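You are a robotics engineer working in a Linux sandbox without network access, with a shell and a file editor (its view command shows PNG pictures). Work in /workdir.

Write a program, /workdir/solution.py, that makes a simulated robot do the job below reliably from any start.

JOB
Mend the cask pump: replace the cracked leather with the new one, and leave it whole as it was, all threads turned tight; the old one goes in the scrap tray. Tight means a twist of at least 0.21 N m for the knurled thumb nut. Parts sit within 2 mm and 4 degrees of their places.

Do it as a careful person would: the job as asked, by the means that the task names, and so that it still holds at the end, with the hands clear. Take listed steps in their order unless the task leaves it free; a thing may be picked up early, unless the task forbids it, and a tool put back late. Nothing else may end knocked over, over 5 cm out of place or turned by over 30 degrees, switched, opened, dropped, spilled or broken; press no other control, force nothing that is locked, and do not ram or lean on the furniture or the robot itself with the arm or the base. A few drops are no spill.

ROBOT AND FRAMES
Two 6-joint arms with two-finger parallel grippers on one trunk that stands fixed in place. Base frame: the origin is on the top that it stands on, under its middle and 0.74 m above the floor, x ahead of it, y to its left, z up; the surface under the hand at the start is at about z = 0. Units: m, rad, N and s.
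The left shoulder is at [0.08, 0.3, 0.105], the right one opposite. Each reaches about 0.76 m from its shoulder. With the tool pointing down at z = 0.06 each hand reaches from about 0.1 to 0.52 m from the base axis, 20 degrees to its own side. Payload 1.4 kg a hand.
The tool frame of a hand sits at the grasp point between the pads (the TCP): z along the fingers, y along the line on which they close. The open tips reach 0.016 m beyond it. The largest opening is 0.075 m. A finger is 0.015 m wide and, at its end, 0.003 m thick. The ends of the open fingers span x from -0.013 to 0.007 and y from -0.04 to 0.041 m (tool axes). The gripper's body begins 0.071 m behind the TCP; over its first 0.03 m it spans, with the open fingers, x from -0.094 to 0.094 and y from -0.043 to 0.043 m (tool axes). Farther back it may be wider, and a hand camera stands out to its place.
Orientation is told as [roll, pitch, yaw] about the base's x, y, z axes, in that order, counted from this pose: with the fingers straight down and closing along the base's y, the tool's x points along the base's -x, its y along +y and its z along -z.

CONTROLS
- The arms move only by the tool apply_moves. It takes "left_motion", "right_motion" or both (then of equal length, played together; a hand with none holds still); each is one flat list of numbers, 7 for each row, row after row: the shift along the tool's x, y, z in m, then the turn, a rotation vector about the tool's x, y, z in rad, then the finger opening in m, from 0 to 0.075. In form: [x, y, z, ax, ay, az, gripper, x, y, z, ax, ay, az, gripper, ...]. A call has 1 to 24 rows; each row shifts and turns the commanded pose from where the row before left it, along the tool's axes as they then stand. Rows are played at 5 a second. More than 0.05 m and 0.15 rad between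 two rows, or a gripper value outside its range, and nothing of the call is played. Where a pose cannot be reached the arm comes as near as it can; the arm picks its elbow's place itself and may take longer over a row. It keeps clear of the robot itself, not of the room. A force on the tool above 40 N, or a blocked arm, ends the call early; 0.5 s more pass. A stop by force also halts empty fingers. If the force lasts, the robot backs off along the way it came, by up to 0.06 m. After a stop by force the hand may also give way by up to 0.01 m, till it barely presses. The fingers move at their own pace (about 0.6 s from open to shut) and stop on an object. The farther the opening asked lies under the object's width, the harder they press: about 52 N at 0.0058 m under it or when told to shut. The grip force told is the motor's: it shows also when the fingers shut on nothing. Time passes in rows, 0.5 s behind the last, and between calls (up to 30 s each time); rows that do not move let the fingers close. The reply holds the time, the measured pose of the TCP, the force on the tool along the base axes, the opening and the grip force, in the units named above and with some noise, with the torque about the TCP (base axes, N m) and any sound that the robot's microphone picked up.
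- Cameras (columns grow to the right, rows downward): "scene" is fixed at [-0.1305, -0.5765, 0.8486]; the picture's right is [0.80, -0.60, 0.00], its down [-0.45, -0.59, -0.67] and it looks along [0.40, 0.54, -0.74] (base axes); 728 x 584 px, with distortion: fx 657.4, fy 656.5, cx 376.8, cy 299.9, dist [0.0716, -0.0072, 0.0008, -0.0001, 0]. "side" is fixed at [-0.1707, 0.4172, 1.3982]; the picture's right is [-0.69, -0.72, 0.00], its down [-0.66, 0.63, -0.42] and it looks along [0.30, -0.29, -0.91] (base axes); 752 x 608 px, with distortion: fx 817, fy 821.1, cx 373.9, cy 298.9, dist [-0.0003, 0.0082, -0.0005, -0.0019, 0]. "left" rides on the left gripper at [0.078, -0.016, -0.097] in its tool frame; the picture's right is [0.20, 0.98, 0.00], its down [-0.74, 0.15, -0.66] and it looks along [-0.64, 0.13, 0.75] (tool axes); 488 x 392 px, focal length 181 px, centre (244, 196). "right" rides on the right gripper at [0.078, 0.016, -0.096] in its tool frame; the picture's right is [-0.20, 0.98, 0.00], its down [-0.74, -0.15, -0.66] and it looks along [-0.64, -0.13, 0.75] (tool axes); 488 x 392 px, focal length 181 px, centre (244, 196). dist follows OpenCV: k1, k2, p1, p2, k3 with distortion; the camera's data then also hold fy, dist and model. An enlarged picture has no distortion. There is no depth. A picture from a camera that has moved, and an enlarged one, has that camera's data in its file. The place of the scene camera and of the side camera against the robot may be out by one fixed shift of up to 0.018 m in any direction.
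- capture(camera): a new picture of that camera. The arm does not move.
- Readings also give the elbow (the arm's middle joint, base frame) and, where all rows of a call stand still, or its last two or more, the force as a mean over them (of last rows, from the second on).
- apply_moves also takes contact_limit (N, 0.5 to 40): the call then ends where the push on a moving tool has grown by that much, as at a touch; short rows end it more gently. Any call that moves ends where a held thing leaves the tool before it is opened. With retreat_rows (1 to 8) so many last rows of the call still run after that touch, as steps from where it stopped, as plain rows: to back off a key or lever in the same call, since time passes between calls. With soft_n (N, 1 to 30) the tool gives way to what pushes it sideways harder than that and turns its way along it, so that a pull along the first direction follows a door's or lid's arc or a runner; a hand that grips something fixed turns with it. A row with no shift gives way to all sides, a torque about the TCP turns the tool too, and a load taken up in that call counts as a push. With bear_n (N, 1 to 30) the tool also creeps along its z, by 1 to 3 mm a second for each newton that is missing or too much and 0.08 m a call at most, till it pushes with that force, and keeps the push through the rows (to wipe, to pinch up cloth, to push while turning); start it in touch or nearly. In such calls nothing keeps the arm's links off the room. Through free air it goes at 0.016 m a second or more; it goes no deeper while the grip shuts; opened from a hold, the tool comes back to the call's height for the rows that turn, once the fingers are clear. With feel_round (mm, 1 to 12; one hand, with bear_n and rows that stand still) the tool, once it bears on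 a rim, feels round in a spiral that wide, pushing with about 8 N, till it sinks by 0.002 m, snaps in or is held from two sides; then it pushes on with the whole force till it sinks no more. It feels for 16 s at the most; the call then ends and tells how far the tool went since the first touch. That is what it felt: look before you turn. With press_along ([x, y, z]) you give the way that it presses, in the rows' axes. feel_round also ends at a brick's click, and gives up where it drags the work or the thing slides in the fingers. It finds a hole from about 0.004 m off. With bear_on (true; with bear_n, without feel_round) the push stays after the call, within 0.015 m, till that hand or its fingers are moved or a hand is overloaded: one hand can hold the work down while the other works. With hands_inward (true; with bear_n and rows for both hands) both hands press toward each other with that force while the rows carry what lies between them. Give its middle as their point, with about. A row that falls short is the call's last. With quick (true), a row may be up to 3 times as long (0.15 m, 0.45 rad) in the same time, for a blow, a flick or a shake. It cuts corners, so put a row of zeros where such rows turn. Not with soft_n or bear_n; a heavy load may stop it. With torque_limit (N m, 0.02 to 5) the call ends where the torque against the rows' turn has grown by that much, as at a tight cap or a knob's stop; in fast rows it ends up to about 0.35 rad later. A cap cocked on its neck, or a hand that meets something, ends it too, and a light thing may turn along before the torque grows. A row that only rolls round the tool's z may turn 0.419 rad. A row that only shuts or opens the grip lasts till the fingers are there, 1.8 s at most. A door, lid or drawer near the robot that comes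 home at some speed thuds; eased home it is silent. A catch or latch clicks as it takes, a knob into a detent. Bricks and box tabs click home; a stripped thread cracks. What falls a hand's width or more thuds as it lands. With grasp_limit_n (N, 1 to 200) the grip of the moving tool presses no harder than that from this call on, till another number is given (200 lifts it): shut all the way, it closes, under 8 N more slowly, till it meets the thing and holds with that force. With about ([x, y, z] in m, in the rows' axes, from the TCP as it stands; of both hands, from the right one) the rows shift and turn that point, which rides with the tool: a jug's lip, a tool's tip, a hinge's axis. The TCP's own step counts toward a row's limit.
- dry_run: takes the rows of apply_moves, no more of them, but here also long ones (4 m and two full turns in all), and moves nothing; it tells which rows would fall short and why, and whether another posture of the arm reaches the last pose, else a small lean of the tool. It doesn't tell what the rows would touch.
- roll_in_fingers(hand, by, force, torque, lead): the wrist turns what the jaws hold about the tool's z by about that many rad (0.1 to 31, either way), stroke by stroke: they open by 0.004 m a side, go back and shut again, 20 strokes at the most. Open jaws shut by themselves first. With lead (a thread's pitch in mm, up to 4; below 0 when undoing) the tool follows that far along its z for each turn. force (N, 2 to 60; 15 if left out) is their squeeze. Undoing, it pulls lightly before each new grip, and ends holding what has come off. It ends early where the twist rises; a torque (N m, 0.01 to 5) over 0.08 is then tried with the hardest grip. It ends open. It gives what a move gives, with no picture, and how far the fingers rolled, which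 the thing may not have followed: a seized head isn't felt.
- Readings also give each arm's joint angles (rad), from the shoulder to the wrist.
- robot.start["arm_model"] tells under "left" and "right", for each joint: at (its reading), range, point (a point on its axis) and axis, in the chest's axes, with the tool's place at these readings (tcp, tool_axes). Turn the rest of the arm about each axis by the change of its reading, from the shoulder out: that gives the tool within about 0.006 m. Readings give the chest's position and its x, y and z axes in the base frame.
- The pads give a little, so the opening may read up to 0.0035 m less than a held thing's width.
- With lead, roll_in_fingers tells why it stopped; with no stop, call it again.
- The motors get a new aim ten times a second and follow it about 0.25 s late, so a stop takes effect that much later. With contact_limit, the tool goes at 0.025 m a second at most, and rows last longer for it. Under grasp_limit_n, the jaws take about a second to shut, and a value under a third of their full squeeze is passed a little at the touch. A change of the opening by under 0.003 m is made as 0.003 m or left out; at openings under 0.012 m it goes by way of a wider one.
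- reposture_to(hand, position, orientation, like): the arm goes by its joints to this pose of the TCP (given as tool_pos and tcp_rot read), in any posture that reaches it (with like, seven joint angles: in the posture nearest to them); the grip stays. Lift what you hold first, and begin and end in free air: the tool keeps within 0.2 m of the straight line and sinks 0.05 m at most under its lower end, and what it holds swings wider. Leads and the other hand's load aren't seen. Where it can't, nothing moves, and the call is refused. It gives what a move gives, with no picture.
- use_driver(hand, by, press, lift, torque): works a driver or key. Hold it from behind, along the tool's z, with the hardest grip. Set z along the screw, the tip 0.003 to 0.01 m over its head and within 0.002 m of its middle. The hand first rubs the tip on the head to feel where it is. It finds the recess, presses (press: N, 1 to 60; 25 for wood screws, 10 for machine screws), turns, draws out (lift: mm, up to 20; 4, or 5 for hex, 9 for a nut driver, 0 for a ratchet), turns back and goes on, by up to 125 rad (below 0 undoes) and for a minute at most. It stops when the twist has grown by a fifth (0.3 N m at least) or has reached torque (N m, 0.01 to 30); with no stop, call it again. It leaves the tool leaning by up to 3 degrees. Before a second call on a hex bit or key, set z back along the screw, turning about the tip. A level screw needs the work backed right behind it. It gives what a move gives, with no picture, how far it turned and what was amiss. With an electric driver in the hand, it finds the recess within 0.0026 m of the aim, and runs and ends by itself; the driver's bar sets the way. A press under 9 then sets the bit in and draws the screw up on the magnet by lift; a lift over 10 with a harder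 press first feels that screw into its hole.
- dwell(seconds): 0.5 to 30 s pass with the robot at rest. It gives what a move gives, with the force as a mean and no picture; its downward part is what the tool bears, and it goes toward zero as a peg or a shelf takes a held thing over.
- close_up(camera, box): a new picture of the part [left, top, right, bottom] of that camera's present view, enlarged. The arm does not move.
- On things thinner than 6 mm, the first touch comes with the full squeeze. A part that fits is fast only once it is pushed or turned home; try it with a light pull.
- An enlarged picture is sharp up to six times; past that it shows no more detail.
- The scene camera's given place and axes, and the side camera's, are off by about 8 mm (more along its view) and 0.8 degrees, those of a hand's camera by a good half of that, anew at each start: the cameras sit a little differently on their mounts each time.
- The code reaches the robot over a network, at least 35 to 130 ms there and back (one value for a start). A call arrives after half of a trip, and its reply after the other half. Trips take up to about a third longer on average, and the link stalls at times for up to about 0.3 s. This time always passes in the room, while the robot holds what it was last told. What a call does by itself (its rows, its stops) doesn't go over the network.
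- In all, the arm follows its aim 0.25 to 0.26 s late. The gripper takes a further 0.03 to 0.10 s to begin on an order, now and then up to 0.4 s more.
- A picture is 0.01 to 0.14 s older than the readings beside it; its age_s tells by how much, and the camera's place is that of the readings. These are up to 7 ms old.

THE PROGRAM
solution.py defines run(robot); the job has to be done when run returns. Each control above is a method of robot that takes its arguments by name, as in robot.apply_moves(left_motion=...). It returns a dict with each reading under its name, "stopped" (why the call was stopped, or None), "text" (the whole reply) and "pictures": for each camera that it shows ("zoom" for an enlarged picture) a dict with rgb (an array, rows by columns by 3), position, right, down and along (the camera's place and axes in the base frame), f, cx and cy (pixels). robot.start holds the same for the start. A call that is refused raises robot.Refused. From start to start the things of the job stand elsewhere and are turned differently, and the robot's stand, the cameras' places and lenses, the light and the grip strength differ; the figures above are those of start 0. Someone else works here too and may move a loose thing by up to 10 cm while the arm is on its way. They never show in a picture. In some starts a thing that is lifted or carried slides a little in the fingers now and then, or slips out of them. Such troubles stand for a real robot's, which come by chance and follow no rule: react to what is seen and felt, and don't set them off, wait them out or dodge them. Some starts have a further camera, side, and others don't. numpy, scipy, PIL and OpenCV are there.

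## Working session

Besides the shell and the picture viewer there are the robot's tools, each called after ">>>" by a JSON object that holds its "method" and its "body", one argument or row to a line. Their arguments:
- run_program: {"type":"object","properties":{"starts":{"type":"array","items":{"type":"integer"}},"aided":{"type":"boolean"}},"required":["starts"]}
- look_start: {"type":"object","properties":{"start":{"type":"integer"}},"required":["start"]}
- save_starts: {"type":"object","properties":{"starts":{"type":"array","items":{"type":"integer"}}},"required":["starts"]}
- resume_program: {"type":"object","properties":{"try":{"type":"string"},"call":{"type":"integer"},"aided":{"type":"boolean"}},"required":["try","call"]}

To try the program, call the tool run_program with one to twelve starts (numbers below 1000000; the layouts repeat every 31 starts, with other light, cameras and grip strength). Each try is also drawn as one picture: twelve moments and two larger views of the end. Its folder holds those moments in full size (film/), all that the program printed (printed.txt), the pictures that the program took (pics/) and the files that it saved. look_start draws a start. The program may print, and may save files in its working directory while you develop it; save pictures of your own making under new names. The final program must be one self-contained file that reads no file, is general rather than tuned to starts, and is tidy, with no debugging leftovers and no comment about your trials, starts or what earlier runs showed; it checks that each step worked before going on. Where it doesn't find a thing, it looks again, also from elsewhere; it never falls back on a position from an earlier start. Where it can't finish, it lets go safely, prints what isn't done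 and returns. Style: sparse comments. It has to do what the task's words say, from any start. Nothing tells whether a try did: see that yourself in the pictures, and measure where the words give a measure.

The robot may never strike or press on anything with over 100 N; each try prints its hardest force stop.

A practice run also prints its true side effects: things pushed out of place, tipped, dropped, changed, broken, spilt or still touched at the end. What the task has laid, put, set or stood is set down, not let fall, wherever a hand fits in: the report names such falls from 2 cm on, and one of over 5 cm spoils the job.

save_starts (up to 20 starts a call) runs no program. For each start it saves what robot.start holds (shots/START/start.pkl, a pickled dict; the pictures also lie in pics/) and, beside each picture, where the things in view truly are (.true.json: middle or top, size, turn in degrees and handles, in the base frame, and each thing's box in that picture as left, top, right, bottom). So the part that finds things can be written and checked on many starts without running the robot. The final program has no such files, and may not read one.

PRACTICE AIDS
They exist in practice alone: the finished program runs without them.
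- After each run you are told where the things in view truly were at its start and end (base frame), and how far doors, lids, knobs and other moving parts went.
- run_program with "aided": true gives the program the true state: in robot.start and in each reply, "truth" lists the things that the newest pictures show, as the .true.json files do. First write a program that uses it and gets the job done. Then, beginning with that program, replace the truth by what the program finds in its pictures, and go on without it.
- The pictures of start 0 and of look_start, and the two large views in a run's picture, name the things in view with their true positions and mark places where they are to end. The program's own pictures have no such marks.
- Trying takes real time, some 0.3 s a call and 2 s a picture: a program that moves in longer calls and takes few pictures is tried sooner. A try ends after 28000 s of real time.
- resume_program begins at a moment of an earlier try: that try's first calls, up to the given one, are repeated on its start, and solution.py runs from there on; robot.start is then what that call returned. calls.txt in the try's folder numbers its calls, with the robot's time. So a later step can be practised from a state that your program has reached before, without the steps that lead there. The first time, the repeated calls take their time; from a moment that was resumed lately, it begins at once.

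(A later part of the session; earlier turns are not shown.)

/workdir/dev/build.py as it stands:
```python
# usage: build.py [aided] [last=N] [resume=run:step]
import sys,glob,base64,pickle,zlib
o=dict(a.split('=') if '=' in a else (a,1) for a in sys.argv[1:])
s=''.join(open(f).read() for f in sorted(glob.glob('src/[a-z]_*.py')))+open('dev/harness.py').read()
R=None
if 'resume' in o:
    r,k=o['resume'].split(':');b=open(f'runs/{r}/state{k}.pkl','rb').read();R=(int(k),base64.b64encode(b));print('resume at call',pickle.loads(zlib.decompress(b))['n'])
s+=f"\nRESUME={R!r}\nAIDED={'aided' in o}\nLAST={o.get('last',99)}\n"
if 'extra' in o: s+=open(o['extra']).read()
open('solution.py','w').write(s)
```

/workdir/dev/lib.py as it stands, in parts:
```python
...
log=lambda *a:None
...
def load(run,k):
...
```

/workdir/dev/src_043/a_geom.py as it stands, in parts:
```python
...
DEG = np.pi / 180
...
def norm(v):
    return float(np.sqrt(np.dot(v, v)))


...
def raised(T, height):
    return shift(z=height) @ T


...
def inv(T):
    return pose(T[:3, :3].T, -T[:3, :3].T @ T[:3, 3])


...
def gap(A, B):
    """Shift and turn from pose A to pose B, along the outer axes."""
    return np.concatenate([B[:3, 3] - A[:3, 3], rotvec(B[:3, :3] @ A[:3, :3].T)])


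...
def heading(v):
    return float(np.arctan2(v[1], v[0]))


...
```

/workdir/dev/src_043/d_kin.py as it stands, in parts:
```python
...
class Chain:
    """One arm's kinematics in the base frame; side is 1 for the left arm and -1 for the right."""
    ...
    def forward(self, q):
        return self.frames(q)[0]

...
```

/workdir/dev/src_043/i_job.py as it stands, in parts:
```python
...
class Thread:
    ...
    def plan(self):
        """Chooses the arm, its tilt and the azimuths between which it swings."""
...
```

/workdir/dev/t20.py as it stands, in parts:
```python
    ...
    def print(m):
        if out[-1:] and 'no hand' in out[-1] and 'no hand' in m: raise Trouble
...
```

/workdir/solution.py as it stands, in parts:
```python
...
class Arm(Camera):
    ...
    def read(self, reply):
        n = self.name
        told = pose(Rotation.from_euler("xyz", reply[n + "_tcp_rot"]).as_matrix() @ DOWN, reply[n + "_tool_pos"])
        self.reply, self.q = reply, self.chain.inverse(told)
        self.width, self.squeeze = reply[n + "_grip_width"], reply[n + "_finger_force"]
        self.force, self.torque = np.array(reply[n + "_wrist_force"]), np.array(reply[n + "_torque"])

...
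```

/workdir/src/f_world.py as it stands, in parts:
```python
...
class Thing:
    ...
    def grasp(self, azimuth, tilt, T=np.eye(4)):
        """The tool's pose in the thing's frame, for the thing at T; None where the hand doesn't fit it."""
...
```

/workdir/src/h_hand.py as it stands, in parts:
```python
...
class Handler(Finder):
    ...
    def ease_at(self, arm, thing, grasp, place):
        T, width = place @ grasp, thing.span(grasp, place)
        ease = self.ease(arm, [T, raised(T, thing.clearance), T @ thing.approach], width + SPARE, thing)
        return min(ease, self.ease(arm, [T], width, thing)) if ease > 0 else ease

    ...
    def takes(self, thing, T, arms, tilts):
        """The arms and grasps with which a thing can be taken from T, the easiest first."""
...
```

```bash
cd /workdir && export OMP_NUM_THREADS=1 OPENBLAS_NUM_THREADS=1; python dev/t20.py plain 0 | cut -c1-110; python dev/build.py; wc solution.py
```

```text
0 ok 15s 0.5 put/lower/move new leather vs pump's foot | strokes L 45 -115 -45 13.4; strokes R 45 40 110 10.4;
1 ok 16s -0.3 put/lower/move new leather vs pump's foot | strokes L 45 -90 -40 7.0; strokes R 45 40 115 10.5; 
2 ok 16s 0.5 put/lower/move new leather vs pump's foot | strokes L 45 -95 -40 8.4; strokes R 45 40 115 11.5; b
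3 ok 16s 0.5 put/lower/move new leather vs pump's foot | strokes L 41 -95 -50 6.8; strokes R 45 40 130 13.8; b
4 ok 15s 0.5 put/lower/move new leather vs pump's foot | strokes L 45 -100 -45 10.3; strokes R 45 45 120 13.1;
5 ok 17s 0.5 put/lower/move new leather vs pump's foot | strokes L 45 -100 -40 9.1; strokes R 45 40 115 11.1; 
6 ok 17s 0.5 put/lower/move new leather vs pump's foot | strokes L 45 -100 -40 8.9; strokes R 45 40 125 13.0; 
7 ok 22s 0.5 put/lower/move new leather vs pump's foot | strokes L 45 -95 -40 8.4; strokes R 45 40 115 11.5; b
8 ok 17s 0.5 put/lower/move new leather vs pump's foot | strokes L 45 -110 -45 12.3; strokes R 45 45 110 12.0;
9 ok 16s -0.3 put/lower/move new leather vs pump's foot | strokes L 45 -95 -40 8.2; strokes R 45 40 115 11.5; 
10 ok 20s 0.5 put/lower/move new leather vs pump's foot | strokes L 45 -95 -45 9.7; strokes R 45 45 110 12.5; 
11 ok 17s 0.5 put/lower/move new leather vs pump's foot | strokes L 45 -90 -40 7.7; strokes R 45 40 115 11.5; 
12 ok 12s 0.5 put/lower/move new leather vs pump's foot | strokes L 41 -90 -50 5.6; strokes R 45 40 135 14.5; 
13 ok 18s 0.5 put/lower/move new leather vs pump's foot | strokes L 45 -100 -45 10.5; strokes R 45 45 110 12.4
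14 ok 15s 0.5 put/lower/move new leather vs pump's foot | strokes L 45 -85 -40 6.9; strokes R 45 40 115 10.4; 
15 ok 19s -0.1 leave/withdraw/move barrel vs leaflet | strokes L 45 -105 -45 11.1; strokes R 45 45 115 12.7; b
16 ok 16s 0.5 put/lower/move new leather vs pump's foot | strokes L 45 -85 -40 6.9; strokes R 45 40 115 10.4; 
17 ok 18s 0.5 put/lower/move new leather vs pump's foot | strokes L 45 -95 -40 8.4; strokes R 45 40 115 11.5; 
18 ok 18s -0.3 put/lower/move new leather vs pump's foot | strokes L 45 -95 -45 9.2; strokes R 45 40 115 11.5;
19 ok 16s 0.5 put/lower/move new leather vs pump's foot | strokes L 45 -115 -45 12.7; strokes R 45 45 100 10.6
20 ok 14s 0.5 put/lower/move new leather vs pump's foot | strokes L 45 -110 -45 12.1; strokes R 45 45 105 11.6
21 ok 16s 0.5 put/lower/move new leather vs pump's foot | strokes L 45 -100 -40 8.5; strokes R 45 40 115 11.5;
22 ok 13s 0.5 put/lower/move new leather vs pump's foot | strokes L 45 -110 -45 12.5; strokes R 45 45 100 10.0
23 ok 13s 0.5 put/lower/move new leather vs pump's foot | strokes L 45 -115 -45 12.7; strokes R 45 45 100 10.1
24 ok 14s 0.5 put/lower/move new leather vs pump's foot | strokes L 45 -105 -40 10.0; strokes R 45 45 115 12.7
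25 ok 16s 0.5 put/lower/move new leather vs pump's foot | strokes L 37 -110 -75 5.1; strokes R 45 45 135 15.9;
26 ok 15s 0.5 put/lower/move new leather vs pump's foot | strokes L 45 -105 -45 11.1; strokes R 45 45 120 13.6
27 ok 14s 0.5 put/lower/move new leather vs pump's foot | strokes L 45 -105 -40 10.0; strokes R 45 45 110 12.2
28 ok 16s 0.5 put/lower/move new leather vs pump's foot | strokes L 45 -85 -40 6.9; strokes R 45 40 115 10.4; 
29 ok 14s 0.5 put/lower/move new leather vs pump's foot | strokes L 45 -115 -45 13.6; strokes R 45 40 110 10.3
30 ok 13s 0.5 put/lower/move new leather vs pump's foot | strokes L 45 -110 -40 10.7; strokes R 45 45 115 12.7
  2068  11978 101643 solution.py
```

```bash
cd /workdir && python dev/build.py && python -c "import ast;ast.parse(open('solution.py').read())" && grep -c x_steps solution.py; rm -rf dev/src_048; cp -r src dev/src_048
```

```text
0
```

>>> {"method": "run_program", "body": {
  "starts": [124,125,126,127,128,129,130,133,134,135,137,139],
  "aided": true
}}

```text
start 124: the program ran to its end; ended at 2496 s after 1751 calls; force stops 0; side effects: none; picture: runs/048_start124/film.png
truly, at the start (base frame, m): new leather middle [0.154, 0.122, 0.01], turned -126.0 degrees; pump barrel middle [0.239, -0.05, 0.151], turned -90.0 degrees; knurled thumb nut middle [0.257, 0.014, 0.089], turned -90.0 degrees; knurled thumb nut middle [0.257, -0.114, 0.089], turned -90.0 degrees; scrap top [0.217, -0.32, 0.004], turned -90.0 degrees; leaflet middle [0.516, 0.344, 0.133], turned -82.0 degrees; scrap tray middle [0.217, -0.32, 0.011], turned -90.0 degrees
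truly, at the end (base frame, m): new leather middle [0.257, -0.05, 0.08], turned -142.0 degrees; pump barrel middle [0.239, -0.051, 0.151], turned -90.0 degrees; knurled thumb nut middle [0.257, 0.014, 0.088], turned -115.0 degrees; knurled thumb nut middle [0.257, -0.114, 0.088], turned -119.0 degrees; cracked leather middle [0.218, -0.322, 0.014], turned 166.0 degrees; scrap top [0.217, -0.32, 0.004], turned -90.0 degrees; scrap tray middle [0.217, -0.32, 0.011], turned -90.0 degrees; leaflet middle [0.516, 0.344, 0.133], turned -82.0 degrees
ALL DONE

start 125: the program ran to its end; ended at 2668 s after 1799 calls; force stops 0; side effects: none; picture: runs/048_start125/film.png
truly, at the start (base frame, m): new leather middle [0.214, 0.188, 0.01], turned 76.0 degrees; pump barrel middle [0.339, 0.15, 0.151], turned -90.0 degrees; knurled thumb nut middle [0.357, 0.214, 0.089], turned -90.0 degrees; knurled thumb nut middle [0.357, 0.086, 0.089], turned -90.0 degrees; scrap top [0.317, -0.12, 0.004], turned -90.0 degrees; leaflet middle [0.562, 0.332, 0.133], turned -79.0 degrees; scrap tray middle [0.317, -0.12, 0.011], turned -90.0 degrees
truly, at the end (base frame, m): new leather middle [0.357, 0.15, 0.08], turned 134.0 degrees; pump barrel middle [0.339, 0.151, 0.151], turned -90.0 degrees; knurled thumb nut middle [0.357, 0.214, 0.088], turned -81.0 degrees; knurled thumb nut middle [0.357, 0.086, 0.088], turned -162.0 degrees; cracked leather middle [0.319, -0.121, 0.014], turned -119.0 degrees; scrap top [0.318, -0.121, 0.004], turned -90.0 degrees; scrap tray middle [0.318, -0.121, 0.011], turned -90.0 degrees; leaflet middle [0.562, 0.332, 0.133], turned -79.0 degrees
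ALL DONE

start 126: the program ran to its end; ended at 2423 s after 1676 calls; force stops 0; side effects: none; picture: runs/048_start126/film.png
truly, at the start (base frame, m): new leather middle [0.343, 0.311, 0.01], turned 43.0 degrees; pump barrel middle [0.339, 0.1, 0.151], turned -90.0 degrees; knurled thumb nut middle [0.357, 0.164, 0.089], turned -90.0 degrees; knurled thumb nut middle [0.357, 0.036, 0.089], turned -90.0 degrees; scrap top [0.317, -0.17, 0.004], turned -90.0 degrees; scrap tray middle [0.317, -0.17, 0.011], turned -90.0 degrees; leaflet middle [0.594, 0.321, 0.133], turned -106.0 degrees
truly, at the end (base frame, m): new leather middle [0.358, 0.1, 0.08], turned -47.0 degrees; pump barrel middle [0.339, 0.101, 0.151], turned -89.0 degrees; knurled thumb nut middle [0.357, 0.164, 0.088], turned -168.0 degrees; knurled thumb nut middle [0.357, 0.036, 0.088], turned -109.0 degrees; cracked leather middle [0.317, -0.168, 0.014], turned -119.0 degrees; scrap top [0.317, -0.171, 0.004], turned -90.0 degrees; scrap tray middle [0.317, -0.171, 0.011], turned -90.0 degrees; leaflet middle [0.594, 0.321, 0.133], turned -106.0 degrees
ALL DONE

start 127: the program ran to its end; ended at 2897 s after 1988 calls; force stops 0; side effects: none; picture: runs/048_start127/film.png
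truly, at the start (base frame, m): new leather middle [0.279, 0.383, 0.01], turned 28.0 degrees; pump barrel middle [0.239, 0.15, 0.151], turned -90.0 degrees; knurled thumb nut middle [0.257, 0.214, 0.089], turned -90.0 degrees; knurled thumb nut middle [0.257, 0.086, 0.089], turned -90.0 degrees; scrap top [0.217, -0.12, 0.004], turned -90.0 degrees; leaflet middle [0.509, 0.535, 0.133], turned -85.0 degrees; scrap tray middle [0.217, -0.12, 0.011], turned -90.0 degrees
truly, at the end (base frame, m): new leather middle [0.256, 0.15, 0.08], turned 70.0 degrees; pump barrel middle [0.239, 0.151, 0.151], turned -90.0 degrees; knurled thumb nut middle [0.257, 0.214, 0.088], turned -115.0 degrees; knurled thumb nut middle [0.257, 0.086, 0.088], turned -168.0 degrees; cracked leather middle [0.215, -0.123, 0.014], turned -90.0 degrees; scrap top [0.218, -0.122, 0.004], turned -90.0 degrees; scrap tray middle [0.218, -0.122, 0.011], turned -90.0 degrees; leaflet middle [0.509, 0.535, 0.133], turned -85.0 degrees
ALL DONE

start 128: the program ran to its end; ended at 2695 s after 1815 calls; force stops 0; side effects: none; picture: runs/048_start128/film.png
truly, at the start (base frame, m): new leather middle [0.299, 0.184, 0.01], turned 111.0 degrees; pump barrel middle [0.289, 0.05, 0.151], turned -90.0 degrees; knurled thumb nut middle [0.307, 0.114, 0.089], turned -90.0 degrees; knurled thumb nut middle [0.307, -0.014, 0.089], turned -90.0 degrees; scrap top [0.267, -0.22, 0.004], turned -90.0 degrees; leaflet middle [0.585, 0.279, 0.133], turned -88.0 degrees; scrap tray middle [0.267, -0.22, 0.011], turned -90.0 degrees
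truly, at the end (base frame, m): new leather middle [0.306, 0.049, 0.08], turned 64.0 degrees; pump barrel middle [0.288, 0.05, 0.151], turned -90.0 degrees; knurled thumb nut middle [0.307, 0.114, 0.088], turned -77.0 degrees; knurled thumb nut middle [0.307, -0.014, 0.088], turned 80.0 degrees; cracked leather middle [0.268, -0.224, 0.014], turned -77.0 degrees; scrap top [0.268, -0.22, 0.004], turned -90.0 degrees; scrap tray middle [0.268, -0.22, 0.011], turned -90.0 degrees; leaflet middle [0.585, 0.279, 0.133], turned -88.0 degrees
Held up: the nut slipped out.
Held up: the barrel slipped out.
ALL DONE

start 129: the program ran to its end; ended at 2792 s after 1881 calls; force stops 0; side effects: none; picture: runs/048_start129/film.png
truly, at the start (base frame, m): new leather middle [0.267, 0.071, 0.01], turned 62.0 degrees; pump barrel middle [0.339, 0.1, 0.151], turned -90.0 degrees; knurled thumb nut middle [0.357, 0.164, 0.089], turned -90.0 degrees; knurled thumb nut middle [0.357, 0.036, 0.089], turned -90.0 degrees; scrap top [0.317, -0.17, 0.004], turned -90.0 degrees; leaflet middle [0.526, 0.417, 0.133], turned -79.0 degrees; scrap tray middle [0.317, -0.17, 0.011], turned -90.0 degrees
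truly, at the end (base frame, m): new leather middle [0.357, 0.101, 0.08], turned 91.0 degrees; pump barrel middle [0.339, 0.1, 0.151], turned -90.0 degrees; knurled thumb nut middle [0.357, 0.164, 0.088], turned -95.0 degrees; knurled thumb nut middle [0.357, 0.036, 0.088], turned -44.0 degrees; cracked leather middle [0.315, -0.167, 0.014], turned -179.0 degrees; scrap top [0.318, -0.169, 0.004], turned -90.0 degrees; scrap tray middle [0.318, -0.169, 0.011], turned -90.0 degrees; leaflet middle [0.526, 0.417, 0.133], turned -79.0 degrees
Held up: the nut slipped out.
Held up: the nut slipped out.
Held up: the nut isn't between the fingers.
Held up: the nut isn't between the fingers.
Held up: a nut doesn't go over its stud.
ALL DONE

start 130: the simulator could not run this start; take another

start 133: the program ran to its end; ended at 2510 s after 1671 calls; force stops 0; side effects: none; picture: runs/048_start133/film.png
truly, at the start (base frame, m): new leather middle [0.226, 0.097, 0.01], turned -121.0 degrees; pump barrel middle [0.339, 0.1, 0.151], turned -90.0 degrees; knurled thumb nut middle [0.357, 0.164, 0.089], turned -90.0 degrees; knurled thumb nut middle [0.357, 0.036, 0.089], turned -90.0 degrees; scrap top [0.317, -0.17, 0.004], turned -90.0 degrees; scrap tray middle [0.317, -0.17, 0.011], turned -90.0 degrees; leaflet middle [0.603, 0.4, 0.133], turned -79.0 degrees
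truly, at the end (base frame, m): new leather middle [0.357, 0.101, 0.08], turned -120.0 degrees; pump barrel middle [0.339, 0.101, 0.151], turned -90.0 degrees; knurled thumb nut middle [0.357, 0.164, 0.088], turned -164.0 degrees; knurled thumb nut middle [0.357, 0.036, 0.088], turned -32.0 degrees; cracked leather middle [0.319, -0.172, 0.014], turned -119.0 degrees; scrap top [0.318, -0.172, 0.004], turned -90.0 degrees; scrap tray middle [0.318, -0.172, 0.011], turned -90.0 degrees; leaflet middle [0.603, 0.4, 0.133], turned -79.0 degrees
Held up: the nut slipped out.
ALL DONE

start 134: the program ran to its end; ended at 2472 s after 1715 calls; force stops 0; side effects: none; picture: runs/048_start134/film.png
truly, at the start (base frame, m): new leather middle [0.273, 0.221, 0.01], turned 125.0 degrees; pump barrel middle [0.289, 0.05, 0.151], turned -90.0 degrees; knurled thumb nut middle [0.307, 0.114, 0.089], turned -90.0 degrees; knurled thumb nut middle [0.307, -0.014, 0.089], turned -90.0 degrees; scrap tray middle [0.267, -0.22, 0.011], turned -90.0 degrees; leaflet middle [0.48, 0.394, 0.133], turned -105.0 degrees
truly, at the end (base frame, m): new leather middle [0.306, 0.05, 0.08], turned 36.0 degrees; pump barrel middle [0.289, 0.051, 0.151], turned -90.0 degrees; knurled thumb nut middle [0.307, 0.114, 0.088], turned -95.0 degrees; knurled thumb nut middle [0.307, -0.014, 0.088], turned -110.0 degrees; cracked leather middle [0.269, -0.225, 0.014], turned -74.0 degrees; scrap top [0.267, -0.22, 0.004], turned -90.0 degrees; scrap tray middle [0.267, -0.22, 0.011], turned -90.0 degrees; leaflet middle [0.48, 0.394, 0.133], turned -105.0 degrees
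ALL DONE

start 135: the program ran to its end; ended at 2813 s after 1896 calls; force stops 0; side effects: none; picture: runs/048_start135/film.png
truly, at the start (base frame, m): new leather middle [0.202, 0.22, 0.01], turned 103.0 degrees; pump barrel middle [0.339, 0.1, 0.151], turned -90.0 degrees; knurled thumb nut middle [0.357, 0.164, 0.089], turned -90.0 degrees; knurled thumb nut middle [0.357, 0.036, 0.089], turned -90.0 degrees; scrap top [0.317, -0.17, 0.004], turned -90.0 degrees; scrap tray middle [0.317, -0.17, 0.011], turned -90.0 degrees; leaflet middle [0.636, 0.33, 0.133], turned -93.0 degrees
truly, at the end (base frame, m): new leather middle [0.357, 0.101, 0.08], turned 26.0 degrees; pump barrel middle [0.339, 0.101, 0.151], turned -90.0 degrees; knurled thumb nut middle [0.357, 0.164, 0.088], turned -75.0 degrees; knurled thumb nut middle [0.357, 0.036, 0.088], turned -144.0 degrees; cracked leather middle [0.317, -0.171, 0.014], turned -119.0 degrees; scrap top [0.317, -0.172, 0.004], turned -90.0 degrees; scrap tray middle [0.317, -0.172, 0.011], turned -90.0 degrees; leaflet middle [0.636, 0.33, 0.133], turned -93.0 degrees
Held up: no hand can bring the nut to its place.
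ALL DONE

start 137: the program ran to its end; ended at 2355 s after 1635 calls; force stops 0; side effects: none; picture: runs/048_start137/film.png
truly, at the start (base frame, m): new leather middle [0.344, 0.205, 0.01], turned 42.0 degrees; pump barrel middle [0.289, 0.05, 0.151], turned -90.0 degrees; knurled thumb nut middle [0.307, 0.114, 0.089], turned -90.0 degrees; knurled thumb nut middle [0.307, -0.014, 0.089], turned -90.0 degrees; scrap top [0.267, -0.22, 0.004], turned -90.0 degrees; leaflet middle [0.51, 0.365, 0.133], turned -87.0 degrees; scrap tray middle [0.267, -0.22, 0.011], turned -90.0 degrees
truly, at the end (base frame, m): new leather middle [0.308, 0.05, 0.08], turned -2.0 degrees; pump barrel middle [0.289, 0.05, 0.151], turned -89.0 degrees; knurled thumb nut middle [0.307, 0.114, 0.088], turned -101.0 degrees; knurled thumb nut middle [0.307, -0.014, 0.088], turned -100.0 degrees; cracked leather middle [0.265, -0.22, 0.014], turned 166.0 degrees; scrap top [0.267, -0.22, 0.004], turned -90.0 degrees; scrap tray middle [0.267, -0.22, 0.011], turned -90.0 degrees; leaflet middle [0.51, 0.365, 0.133], turned -87.0 degrees
ALL DONE

start 139: the program ran to its end; ended at 2578 s after 1715 calls; force stops 0; side effects: none; picture: runs/048_start139/film.png
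truly, at the start (base frame, m): new leather middle [0.215, 0.193, 0.01], turned -82.0 degrees; pump barrel middle [0.289, 0.05, 0.151], turned -90.0 degrees; knurled thumb nut middle [0.307, 0.114, 0.089], turned -90.0 degrees; knurled thumb nut middle [0.307, -0.014, 0.089], turned -90.0 degrees; scrap top [0.267, -0.22, 0.004], turned -90.0 degrees; leaflet middle [0.521, 0.404, 0.133], turned -94.0 degrees; scrap tray middle [0.267, -0.22, 0.011], turned -90.0 degrees
truly, at the end (base frame, m): new leather middle [0.306, 0.05, 0.08], turned -126.0 degrees; pump barrel middle [0.289, 0.05, 0.151], turned -89.0 degrees; knurled thumb nut middle [0.307, 0.114, 0.088], turned -124.0 degrees; knurled thumb nut middle [0.307, -0.014, 0.088], turned -67.0 degrees; cracked leather middle [0.266, -0.223, 0.014], turned -75.0 degrees; scrap top [0.267, -0.22, 0.004], turned -90.0 degrees; scrap tray middle [0.267, -0.22, 0.011], turned -90.0 degrees; leaflet middle [0.521, 0.404, 0.133], turned -94.0 degrees
Held up: the nut slipped out.
ALL DONE
```

```bash
cd /workdir; f=runs/048_start135/log.txt; n=$(grep -n TROUBLE $f | head -1 | cut -d: -f1); sed -n "$((n-62)),$((n+14))p" $f | grep -v "look\|lowered" | cut -c1-170; sed -n "$((n-12)),$((n+6))p" $f | cut -c1-180;  echo; f=runs/048_start129/log.txt; grep -n "TROUBLE\|turn up\|width\|STEP" $f | cut -c1-150
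```

```text
[851 1250s] trim [-1. -1. -1. -0. -1. -1.] [ 1.2  1.1 -0.4 -0.   0.8 -0.3]
[852 1252s] trim [ 1. -0. -1.  1.  0. -0.] [-0.7 -0.  -0.1 -1.2  0.  -0. ]
[853 1253s] trim [ 1. -0. -1.  1.  0. -0.] [ 0.7 -0.  -0.1  0.1  0.  -0. ]
[854 1255s] trim [ 1. -0. -0.  0.  0. -0.] [ 0.5 -0.  -0.   0.   0.  -0. ]
[855 1255s] above [ 0.4 -0.2 -0.2  0.5 -2.8  1.6] [-0.1 -0.1 -6.5]
[864 1266s] STEP 6 put_on_nuts cpu 53
[864 1266s] strokes left 45 -95 -40 8.3
[864 1266s] take nut left 0.8 -61 42
[891 1311s] take nut left 0.79 -62 42
[918 1345s] take nut left 0.79 -63 42
[945 1378s] take nut left 0.79 -66 42
[968 1406s] take nut left 0.79 -67 42
[1000 1441s] take nut left 0.79 -69 42
[1021 1475s] TROUBLE no hand can bring the nut to its place ['persist:1955', 'put_on_nuts:1925', 'run_down:1786', 'set_on:1767', 'fetch:1525']
[1021 1475s] strokes left 45 -90 -40 8.3
[1021 1475s] take nut left 0.0 -100 45
[1047 1513s] turn -50 -49 twist 0.03 [-1.3 -1.   6.5] [-1.8 -1.9  1.2] h 7.33 7.33
[1055 1525s] turn -50 -99 twist 0.04 [-0.9  0.4  7. ] [-2.4 -0.9  1.6] h 7.1 7.04
[1064 1539s] turn -50 -148 twist 0.05 [-1.9 -0.   6.5] [-2.1 -1.   2.3] h 6.9 6.9
[991 1432s] look l OK q0.00/0 [-0. -0.  0.]  | nut q0.85/55 d[-0.   0.2  0.  -1.3 -0.6 -0.1] at[ 23.  291.1  13.7] lean 0.1 err[1.  2.2 0.2] true tilt 1
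[993 1433s] look l OK q0.00/0 [ 0. -0.  0.]  | nut q0.79/68 d[-0.   0.1  0.1 -5.9 -2.7  0.1] at[ 20.1 291.    4.5] lean 0.4 err[0.2 3.  0. ] true tilt 1
[994 1435s] lowered nut [ 1.1  0.9  0.5  2.4 -9.   1.4] [-0.5  0.6  3.5]
[1000 1441s] look l OK q0.00/0 [ 0.  -0.1 -0.2]  | nut q0.76/96 d[ 0.5  0.   0.  -0.1 -0.4 -0.1] at[ 25.4 292.5   0. ] lean 0.0 err[ 0.4  2.5 -0.5] true tilt 0
[1000 1441s] take nut left 0.79 -69 42
[1003 1449s] look l OK q0.00/0 [-0.   0.  -0.1]  | nut q0.82/55 d[-0.2 -2.7  0.  -0.1 -0.1 -0. ] at[ 28. 292.   0.] lean 0.0 err[ 3.   2.  -0.5] true tilt 0
[1006 1451s] look l OK q0.00/0 [ 0.2 -0.1  0.3]  | nut q0.73/89 d[ 0.5  2.  -0.  -0.1 -0.3 -0. ] at[ 26.1 292.7   0. ] lean 0.0 err[ 1.1  2.7 -0.5] true tilt 0
[1008 1453s] look l OK q0.00/0 [-0.1  0.4 -0.5]  | nut q0.92/85 d[-0.9 -0.4  0.1 -0.2 -0.3 -0.3] at[ 26.4 291.8   0.1] lean 0.1 err[ 1.4  1.8 -0.4] true tilt 0
[1014 1468s] look l OK q0.00/0 [ 0.  0. -0.]  | nut q0.66/68 d[-0.   0.4 -0.2 -0.4 -0.3 -0. ] at[ 46.9 290.5  11.5] lean 0.6 err[1.9 1.5 0. ] true tilt 1
[1016 1470s] look l OK q0.00/0 [-0.  0. -0.]  | nut q0.66/80 d[-0.   0.2  0.  -7.8 -3.7  0. ] at[ 48.  291.4   5.4] lean 0.3 err[ 0.9  1.4 -0.1] true tilt 0
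[1017 1472s] lowered nut [ 0.7  1.5 -0.1  2.9 -6.8  2.9] [-1.9  0.7  4.2]
[1021 1475s] look l OK q0.00/0 [-0.2  0.1 -1. ]  | nut q0.80/108 d[ 0.5 -1.5  0.1 -0.  -0.2 -0.5] at[ 50.7 291.9   0.1] lean 0.0 err[ 1.7  1.9 -0.4] true tilt 0
[1021 1475s] TROUBLE no hand can bring the nut to its place ['persist:1955', 'put_on_nuts:1925', 'run_down:1786', 'set_on:1767', 'fetch:1525']
[1021 1475s] strokes left 45 -90 -40 8.3
[1021 1475s] take nut left 0.0 -100 45
[1024 1481s] look l OK q0.90/101 [-0.4 -0.2  0.2]  | nut q0.88/57 d[-0.9 -0.3  0.  -0.  -0.   0.1] at[ 50.4 291.    0.1] lean 0.0 err[ 1.4  1.  -0.4] true tilt 0
[1027 1483s] look l OK q0.98/42 [ 0.4  0.3 -0.1]  | nut q0.72/78 d[-1.2 -0.4  0.  -0.1 -0.1  0.1] at[ 50.1 289.8   0.1] lean 0.0 err[ 1.1 -0.2 -0.4] true tilt 0
[1029 1485s] look l OK q0.95/37 [-0.3 -0.5  0.5]  | nut q0.67/88 d[ 0.5  0.7 -0.  -0.1  0.1  0.5] at[ 49.9 290.7   0.1] lean 0.0 err[ 0.9  0.7 -0.4] true tilt 0
[1035 1495s] look l OK q0.96/261 [-1.   0.2  0.3]  | nut q0.83/52 d[ 0.1  0.4 -0.   2.9 -1.  -0. ] at[ -0.3  64.3 105.4] lean 0.9 err[ 0.8 -0.8 -0.1] true tilt 1

1:[0 0s] STEP 0 survey cpu 0
21:[51 54s] STEP 1 take_off_nuts cpu 21
171:[662 976s] STEP 2 take_off_barrel cpu 47
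180:[692 1019s] STEP 3 scrap_old_leather cpu 49
191:[723 1062s] STEP 4 seat_new_leather cpu 52
200:[754 1108s] STEP 5 refit_barrel cpu 55
241:[816 1184s] STEP 6 put_on_nuts cpu 58
248:[836 1213s] TROUBLE the nut slipped out ['persist:1955', 'put_on_nuts:1925', 'run_down:1786', 'set_on:1769', 'hover:1572', 'travel:1005', 'spy_fol
259:[866 1259s] TROUBLE the nut slipped out ['persist:1955', 'put_on_nuts:1925', 'run_down:1786', 'set_on:1769', 'hover:1572', 'travel:1005', 'spy_fol
339:[1210 1768s] width 0.015
340:[1210 1768s] TROUBLE the nut isn't between the fingers ['persist:1955', 'put_on_nuts:1925', 'run_down:1786', 'set_on:1767', 'fetch:1522', 'take:15
354:[1239 1816s] width 0.0146
355:[1239 1816s] TROUBLE the nut isn't between the fingers ['persist:1955', 'put_on_nuts:1925', 'run_down:1786', 'set_on:1767', 'fetch:1522', 'take:15
415:[1400 2091s] TROUBLE a nut doesn't go over its stud ['persist:1955', 'put_on_nuts:1925', 'run_down:1786', 'set_on:1777']
480:[1678 2518s] STEP 7 tighten_nuts cpu 153
558:[1879 2787s] STEP 8 stand_back cpu 158
```

```bash
cd /workdir && f=runs/048_start129/log.txt; sed -n "333,422p" $f | grep -v match | cut -c1-185 | sed 's/look l OK//; s/look r OK//' | awk 'NR<=34 || NR%4==0'; grep -n "leaflet\|strokes" runs/048_start135/log.txt | cut -c1-140; grep -n "STEP 2" -B8 runs/048_start135/log.txt | cut -c1-170 | head -3;  grep -n "strokes right" -B4 runs/048_start135/log.txt | head -5 | cut -c1-170; sed -n '/STEP 6/,/TROUBLE/p' runs/048_start135/log.txt | grep -B1 "take nut" | grep look | cut -c1-170
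```

```text
[1190 1741s] turn -60 -1890 twist 0.03 [-1.  -0.1  0.6] [-2.6 -1.6  0.2] h 0.55 0.48
[1193 1744s] strokes right 45 40 120 12.1
[1193 1744s] take nut right 0.14 40 45
[1198 1756s]  q0.00/0 [0.  0.  0.3]  | nut q0.87/54 d[ 0.6 -1.3 -0.  -0.1  0.1  0.2] at[  92.8 -501.2    0. ] lean 0.0 err[-3.2 -4.2 -0.5] true tilt 0
[1201 1758s]  q0.00/0 [-0.2 -0.2  0.2]  | nut q0.88/80 d[-0.7  1.3 -0.  -0.2  0.2 -0.2] at[  93.5 -499.8   -0. ] lean 0.0 err[-2.5 -2.8 -0.5] true tilt 0
[1203 1760s]  q0.00/0 [0.  0.  0.1]  | nut q0.88/86 d[ 0.  -0.  -0.  -0.1 -0.3 -0.2] at[  93.5 -499.8   -0. ] lean 0.0 err[-2.5 -2.8 -0.5] true tilt 0
[1210 1768s] width 0.015
[1210 1768s] TROUBLE the nut isn't between the fingers ['persist:1955', 'put_on_nuts:1925', 'run_down:1786', 'set_on:1767', 'fetch:1522', 'take:1504', 'pick:1438', 'grip:1393']
[1224 1796s] strokes right 45 40 120 12.1
[1224 1796s] take nut right 0.13 -15 45
[1227 1804s]  q0.00/0 [-0.   0.  -0.2]  | nut q0.84/55 d[ 1.9 -1.1  0.  -0.   0.   0. ] at[  92.2 -499.     0.1] lean 0.0 err[ 0.2 -3.  -0.4] true tilt 0
[1230 1806s]  q0.00/0 [ 0.2 -0.2  0.5]  | nut q0.90/83 d[-1.3  1.4 -0.  -0.1  0.2 -0.2] at[  90.9 -497.6    0. ] lean 0.0 err[-1.1 -1.6 -0.5] true tilt 0
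[1232 1808s]  q0.00/0 [ 0.4  0.3 -0. ]  | nut q0.84/83 d[-0.5 -0.4  0.  -0.2 -0.3  0.2] at[  90.4 -498.1    0. ] lean 0.0 err[-1.6 -2.  -0.5] true tilt 0
[1239 1816s] width 0.0146
[1239 1816s] TROUBLE the nut isn't between the fingers ['persist:1955', 'put_on_nuts:1925', 'run_down:1786', 'set_on:1767', 'fetch:1522', 'take:1504', 'pick:1438', 'grip:1393']
[1254 1846s] strokes right 45 40 120 12.1
[1254 1846s] take nut right 0.13 -15 45
[1257 1852s]  q0.00/0 [-0.1  0.  -0.2]  | nut q0.83/54 d[ 2.5 -0.8  0.  -0.   0.   0.1] at[  92.3 -499.7    0.1] lean 0.0 err[ 0.3 -3.7 -0.4] true tilt 0
[1260 1854s]  q0.00/0 [ 0.2 -0.2  0.4]  | nut q0.88/78 d[-1.3  1.4 -0.   0.1  0.3  0. ] at[  91.  -498.4    0. ] lean 0.0 err[-1.  -2.4 -0.5] true tilt 0
[1262 1856s]  q0.00/0 [ 0.2 -0.  -0. ]  | nut q0.87/83 d[-0.3  0.1  0.  -0.2 -0.1  0.2] at[  90.7 -498.3    0. ] lean 0.0 err[-1.3 -2.3 -0.5] true tilt 0
[1274 1873s]  q0.85/179 [-0.3 -0.2  0.5]  | nut q0.89/62 d[-0.5  0.1  1.   1.5  8.   0.1] at[ 12.4 -68.3 108.3] lean 2.6 err[ 0.1 -1.1 -0.2] true tilt 2
[1277 1875s]  q0.83/180 [-0.3 -0.4 -0.7]  | nut q0.90/61 d[  0.1  -0.    0.1  -3.7 -11.5  -0.2] at[  9.3 -69.8 102.1] lean 1.6 err[ 0.2 -0.6  0.6] true tilt 2
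[1280 1877s]  q0.90/183 [ 0.1  0.2 -0.4]  | nut q0.81/62 d[-0.1  0.1 -0.  -0.2  1.  -0.5] at[  9.1 -69.5 102.5] lean 1.7 err[ 0.  -1.3  0. ] true tilt 2
[1282 1878s]  q0.91/289 [-0.3  0.3 -0.6]  | nut q0.99/89 d[-0.1  0.1  0.  -1.1  0.6 -0.4] at[  9.2 -68.9  94.3] lean 1.6 err[ 0.1 -0.7 -0.2] true tilt 2
[1289 1889s] lowered nut [  7.4  -3.6   6.2  -7.  -20.7  -8. ] [2.4 0.7 3.5]
[1291 1893s] lowered nut [  5.   -0.8   6.2   0.7 -25.3  -9.5] [3.1 0.2 2.1]
[1293 1898s] lowered nut [  5.6  -0.    6.2   0.5 -25.4 -11.4] [ 3.2 -0.3  3.4]
[1295 1903s] lowered nut [  3.   -1.2   6.2  -1.6 -22.5  -8.9] [2.3 1.2 2.4]
[1297 1906s] lowered nut [  3.7   0.9   6.    0.6 -22.6 -10.4] [3.6 1.3 2.8]
[1299 1911s] lowered nut [  2.5   0.    5.7  -3.8 -18.   -8. ] [ 1.3 -0.3  1.5]
[1302 1914s]  q0.92/289 [-1.4  1.9  1.4]  | nut q1.00/89 d[-0.2  0.1  0.2  4.3 12.  -0.4] at[ 11.2 -68.8  93.9] lean 1.6 err[ 0.1 -0.6  0.4] true tilt 2
[1309 1925s] lowered nut [  6.6  -3.5   7.5  -5.5 -19.6  -9. ] [ 1.3 -0.5  2.2]
[1311 1930s] lowered nut [  5.4  -1.2   7.8   4.6 -30.2  -8. ] [ 2.4 -0.4  1.7]
[1313 1934s] lowered nut [  3.7   1.6   7.7   3.3 -26.5 -11.2] [3.5 0.3 3.1]
[1317 1943s] lowered nut [  2.8   1.    7.7   0.9 -23.1  -9. ] [2.2 1.4 3.9]
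[1331 1966s] lowered nut [  3.6  -0.2   7.7   4.1 -30.7   2. ] [3.2 1.1 4.1]
[1339 1984s] lowered nut [  2.   -0.2   6.7   3.1 -18.3  -1.6] [ 1.3 -1.3  4.8]
[1353 2006s] lowered nut [  2.4  -0.1   7.1   3.  -26.3   2.5] [ 1.2 -0.8  3.3]
[1362 2022s]  q0.95/249 [-0.1  0.5  0.2]  | nut q0.95/87 d[-0.3  0.   0.2  5.4 12.9 -0. ] at[  1.4 -68.   94.3] lean 1.9 err[ 0.4 -0.7 -0.2] true tilt 2
[1375 2045s] lowered nut [  0.8  -1.4   8.   -0.3 -18.6  -1. ] [ 2.3 -0.3  3.4]
[1389 2068s] lowered nut [  5.2  -1.2   8.   -1.7 -16.3  -7.5] [3.  0.  3.8]
[1397 2084s] lowered nut [  3.1   0.8   7.9   9.  -22.   -4.6] [2.7 0.6 1.6]
[1407 2113s]  q0.00/0 [ 0.  0. -0.]  | nut q0.96/50 d[ 0.1 -0.  -0.   1.6  2.1  0.1] at[ 103.  -505.7   21.3] lean 1.1 err[-1.2 -2.7  0.7] true tilt 2
[1419 2125s]  q0.00/0 [-0.2 -0.1 -0.7]  | nut q0.86/81 d[ 0.9  0.6  0.1 -0.2  0.3 -0.4] at[ 102.4 -504.7    0.1] lean 0.0 err[-1.6 -1.7 -0.4] true tilt 0
6:[12 2s] leaflet 0.98 [610. 330.] 0 [([0.636, 0.33, 0.133], -3.0)]
7:[18 22s] leaflet 2.69 [610. 330.] 0 [([0.636, 0.33, 0.133], -3.0)]
10:[22 22s] leaflet 2.69 [610. 330.] 0 [([0.636, 0.33, 0.133], -3.0)]
25:[53 54s] strokes left 45 -95 -40 8.2
115:[401 588s] strokes right 45 40 115 10.8
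245:[864 1266s] strokes left 45 -95 -40 8.3
297:[1021 1475s] strokes left 45 -90 -40 8.3
389:[1423 2092s] strokes right 45 40 115 11.6
173-[682 1030s] look r OK q0.93/270 [-0.5  0.4  0.3]  | nut q0.77/66 d[ 0.  -0.  -0.   1.3 -1.3  0. ] at[  0. -64.  87.] lean 0.1 err[ 0.  -0.1 -0.5] true tilt 0
174-[689 1042s] turn 75 2090 twist -0.06 [-2.6  1.   6.8] [-4.8 -1.3 -0.6] h 7.29 7.28
175-[691 1044s] look r OK q0.84/244 [ 2.  -0.7  0.2]  | nut q0.85/68 d[ -0.   -0.2   0.    9.1 -12.3   0.2] at[  0.5 -63.5 103.8] lean 0.9 err[-0.3  0.5 -0.7] true tilt 0
111-[394 581s] look l OK q0.78/169 [-0.5 -0.8  0.8]  | nut q0.84/49 d[-0.   0.1 -0.1  3.4 -0.4  0.2] at[ 23.7 162.5  12.7] lean 0.6 err[0.8 0.5 0.2] true tilt 1
112-[396 582s] look l OK q0.77/156 [-0.  -0.3  0.3]  | nut q0.76/67 d[-0.1  0.1  0.  -2.7  0.4  0. ] at[ 23.3 164.4   6.5] lean 0.4 err[ 0.3  0.4 -0. ] true tilt 1
113-[397 584s] lowered nut [  3.4  -1.2   1.6  -5.5 -14.5  -5. ] [-1.6  0.   3.2]
114-[401 588s] look l OK q0.88/121 [-0.3 -0.8  0.2]  | nut q0.71/91 d[-0.2 -1.4  0.2 -0.4 -0.   1.5] at[ 27.8 163.8   0.2] lean 0.0 err[ 0.8 -0.2 -0.3] true tilt 0
115:[401 588s] strokes right 45 40 115 10.8
[891 1311s] look l OK q0.00/0 [ 0.  -0.1 -0.3]  | nut q0.81/96 d[ 0.5  0.4  0.  -0.2 -0.4 -0.3] at[ 50.5 292.8   0. ] lean 0.0 err[ 0.5  2.8 -0.5] true tilt 0
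[918 1345s] look l OK q0.00/0 [ 0.1 -0.1 -0.2]  | nut q0.79/98 d[ 0.3  0.6  0.  -0.1 -0.5 -0.5] at[ 25.7 293.3   0. ] lean 0.0 err[-0.3  2.3 -0.5] true tilt 0
[945 1378s] look l OK q0.00/0 [ 0.1 -0.1 -0. ]  | nut q0.85/97 d[ 0.5  1.   0.  -0.1 -0.4  0.3] at[ 24.7 290.9   0. ] lean 0.0 err[-0.3  2.8 -0.5] true tilt 0
[968 1406s] look l OK q0.00/0 [ 0.1 -0.1 -0.2]  | nut q0.79/97 d[ 0.6  0.4  0.  -0.2 -0.4  0. ] at[ 26.8 291.7   0. ] lean 0.0 err[-0.2  2.7 -0.5] true tilt 0
[1000 1441s] look l OK q0.00/0 [ 0.  -0.1 -0.2]  | nut q0.76/96 d[ 0.5  0.   0.  -0.1 -0.4 -0.1] at[ 25.4 292.5   0. ] lean 0.0 err[ 0.4  2.5 -0.5] true tilt 0
```

```bash
cd /workdir && cat > dev/t41.py <<'E'
# tool miss after moves, per arm and stretch of calls
exec(open('dev/lib.py').read())
for run in sys.argv[1:]:
    R=[eval(l) for l in open(f'runs/{run}/lags.txt')]
    ev=[(int(l[1:].split()[0]),l.split(']')[1][:12]) for l in open(f'runs/{run}/log.txt') if 'STOP' in l]
    print(run,ev)
    for name in('left','right'):
        ch=Chain(1 if name=='left' else -1,[.06,.3*(1 if name=='left' else -1)]);out=[];last=-99
        for n,a,st,pl,rp,q0,q,aim,goal,*_ in R:
            if a==name:
                if n-last>25: out.append([n])
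                last=n;out[-1].append(norm(gap(ch.forward(np.array(goal)),ch.forward(np.array(q)))[:3])*1000)
        for o in out: print(' ',name,o[0],np.round(o[1:9]),'median',round(np.median(o[1:]),1))
E
python dev/t41.py 048_start129 048_start133 048_start139; grep -n reposture runs/048_start129/calls.txt | awk '$1+0>780 && $1+0<1450' | cut -c1-80 | head -30
```

```text
048_start129 [(835, ' STOP left s'), (865, ' STOP left s')]
  left 13 [3. 1. 2. 3. 1. 1. 3. 2.] median 2.2
  left 666 [1. 2. 3. 4. 2. 3. 2. 5.] median 2.2
  left 727 [2. 3. 2. 0. 2. 5. 5. 3.] median 1.6
  left 1682 [2. 1. 1. 2. 1. 3. 3.] median 1.8
  left 1746 [2. 0. 2. 1. 2. 4. 3.] median 1.8
  left 1810 [3. 0. 1. 1. 4. 2. 0. 2.] median 2.1
  right 14 [2. 1. 1. 2.] median 1.4
  right 374 [2. 1. 6. 4. 2. 4. 2. 3.] median 2.5
  right 696 [4. 1. 2. 1. 4. 5. 2. 4.] median 2.4
  right 783 [1.] median 1.1
  right 819 [2.] median 2.3
  right 848 [6. 8.] median 6.9
  right 878 [9. 8.] median 8.6
  right 1197 [15. 16.  4.  3. 11.  8. 13. 14.] median 4.8
  right 1720 [2. 3. 2. 1. 4.] median 2.5
  right 1783 [1. 2. 3. 1. 1. 1. 3. 2.] median 2.3
048_start133 [(678, ' STOP right ')]
  left 13 [4. 0. 2. 3. 1. 1. 1. 2.] median 1.6
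  left 688 [1. 1.] median 1.0
  left 720 [1. 2. 1. 1. 1. 2. 2. 5.] median 1.8
  left 876 [2. 4. 1. 1. 1. 0. 2. 5.] median 1.3
  left 1463 [1. 2. 1. 1. 1. 1. 1.] median 1.2
  left 1526 [2. 1. 1. 1. 1. 1. 3.] median 1.3
  left 1593 [1. 1. 2. 1. 2.] median 1.2
  left 1637 [1. 1. 0. 1. 3.] median 1.2
  right 14 [2. 2. 1. 1.] median 1.4
  right 400 [4. 2. 2. 2. 4. 3. 2. 2.] median 2.3
  right 839 [2.] median 2.3
  right 886 [2.] median 2.2
  right 1204 [2. 2. 2. 2. 5. 4. 2. 2.] median 2.9
  right 1500 [2. 3. 4. 1. 2.] median 2.1
  right 1565 [4. 1. 1. 1. 2. 4. 3. 3.] median 2.6
048_start139 [(664, ' STOP right ')]
  left 13 [2. 1. 2. 4. 2. 2. 1. 2.] median 1.7
  left 673 [2. 1.] median 1.5
  left 822 [1. 3.] median 2.1
  left 881 [1.] median 0.9
  left 911 [2. 2. 2. 2. 3. 3. 4. 3.] median 1.4
  left 1504 [1. 1. 1. 1. 1. 3. 2.] median 1.4
  left 1570 [2. 1. 1. 0. 1. 2. 4.] median 1.3
  left 1635 [3. 1. 2. 1. 2. 1. 0. 2.] median 1.6
  right 14 [4. 4. 1. 3.] median 3.1
  right 383 [2. 3. 3. 2. 4. 2. 1. 2.] median 1.9
  right 1245 [1. 1. 2. 1. 2. 6. 5. 4.] median 1.9
  right 1541 [3. 1. 2. 2. 2.] median 2.2
  right 1607 [2. 1. 1. 2. 1. 1. 0. 1.] median 1.2
812:812 1181.4 s reposture_to
836:836 1212.8 s reposture_to
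866:866 1259.3 s reposture_to
915:915 1332.1 s reposture_to
952:952 1387.6 s reposture_to
995:995 1451.1 s reposture_to
1038:1038 1514.5 s reposture_to
1074:1074 1567.8 s reposture_to
1109:1109 1619.6 s reposture_to
1143:1143 1670.2 s reposture_to
1184:1184 1731.0 s reposture_to
1416:1416 2122.8 s reposture_to
```

```bash
cd /workdir && cat > /tmp/a.py <<'E'
exec(open('dev/lib.py').read())
j=load('048_start135',6);th=j.threads[0];n=th.nut
for a in j.arms: a.allows=lambda p:True
log=print
th.plan();print(gap(j.barrel.homes[0],j.barrel.T)*1000, n.T[:3,3])
for e,arm,g in j.takes(n,n.T,*n.errand[1:])[:3]:
    print(e,heading(g[:3,2])/DEG,g[:3,3]*1000,n.grasp(heading(g[:3,2]),th.tilt)[:3,3]*1000)
    for h in (0,.004,.0075): print(h,np.round([j.ease_at(arm,n,g,raised(p,h)) for p in n.errand[0]],2).max())
E
python /tmp/a.py
```

```text
strokes left 45 -95 -40 8.3
[ 0.6 -0.2 -0.2 11.  -7.6 -1.5] [0.  0.2 0. ]
0.9125841495913438 -60.818834328931544 [-2.3  4.2 14.9] [-2.3  4.2 14.9]
0 -1.0
0.004 0.78
0.0075 1.0
0.9075206452901122 -75.81883335669664 [-1.2  4.7 14.9] [-1.2  4.7 14.9]
0 -1.0
0.004 0.78
0.0075 1.0
0.8790304230226026 -45.8188349020699 [-3.3  3.4 14.9] [-3.4  3.4 14.9]
0 -1.0
0.004 0.78
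0.0075 1.0
```

```bash
cd /workdir && cat > /tmp/a.py <<'E'
exec(open('dev/lib.py').read())
for run,name,N in(('048_start129','right',(819,848,878)),('048_start133','left',(380,400,688)),('048_start139','left',(365,385,673)),('048_start128','left',()),('048_start128','right',())):
    ch=Chain(1 if name=='left' else -1,[.06,.3*(1 if name=='left' else -1)])
    R=[r for r in map(eval,open(f'runs/{run}/lags.txt')) if r[1]==name]
    for s in [int(l[1:].split()[0]) for l in open(f'runs/{run}/log.txt') if 'STOP' in l and 'STOP '+name not in l]:
        b=[r for r in R if r[0]<s][-1];a=[r for r in R if r[0]>s][:2]
        F=lambda q:ch.forward(np.array(q))
        print(run,name,s,'lag at rest (tool axes)',gap(np.eye(4),inv(F(b[7]))@F(b[6]))*1000,[gap(np.eye(4),inv(F(r[8]))@F(r[6]))*1000 for r in a])
E
python /tmp/a.py; grep -h STOP runs/048_*/log.txt | cut -c1-200
```

```text
048_start129 right 835 lag at rest (tool axes) [ -6.6  -1.3  -3.8   9.  -29.4 -12.2] [array([  2.1,  -5.9,   0.2,  14.8,  -4.4, -17.9]), array([ -5.6,  -0.7,  -4.9,   7.3, -32. , -12.6])]
048_start129 right 865 lag at rest (tool axes) [ -4.1  -0.5   2.3  14.9 -22.9  -5.6] [array([ -1.5,  -9. ,   1.6,  27.5,   3.2, -12.3]), array([ -6.8,  -3.7,  -1.7,  26.4, -31. ,   1.9])]
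048_start133 left 678 lag at rest (tool axes) [ 1.8 -1.9  7.2 17.3  3.5 12.6] [array([-0.7, -0.1,  0. ,  4.7, -4.9, -7.2]), array([-0.7, -0.7, -0.9,  8.6, -6.4,  7.3])]
048_start139 left 664 lag at rest (tool axes) [ 1.7  0.8  3.4 -3.7 -5.6 17.5] [array([-0.4,  1.3,  1. ,  5.2, -0.2, -2.9]), array([ 0.6,  1.1, -0.5,  0.9, -2.2,  0.2])]
048_start128 left 663 lag at rest (tool axes) [  1.   -3.4   3.8  12.2  -6.  -12.2] [array([ -2.3,  -0.2,   0.7,  -0.7, -10.8,  -2.8]), array([-3.9, -0.1,  1. , -8.9, -8.9, -4.9])]
048_start128 right 716 lag at rest (tool axes) [ 2.5 -2.4  4.4  2.2  4.8  5.9] [array([ 3.7, -3.2,  4.5, -1.6,  2.9,  0.4]), array([ 2.7, -3.6,  2.3,  6.6,  1. ,  1.7])]
[663 990s] STOP right stopped in row 17 (right hand): the held thing left the tool; the commanded pose is now the measured one []
[716 1060s] STOP left stopped in row 6 (left hand): the held thing left the tool; the commanded pose is now the measured one []
[835 1212s] STOP left stopped in row 6 (left hand): the held thing left the tool; the commanded pose is now the measured one []
[865 1259s] STOP left stopped in row 10 (left hand): the held thing left the tool; the commanded pose is now the measured one []
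[678 1018s] STOP right stopped in row 6 (right hand): the held thing left the tool; the commanded pose is now the measured one []
[664 1016s] STOP right stopped in row 8 (right hand): the held thing left the tool; the commanded pose is now the measured one []
```

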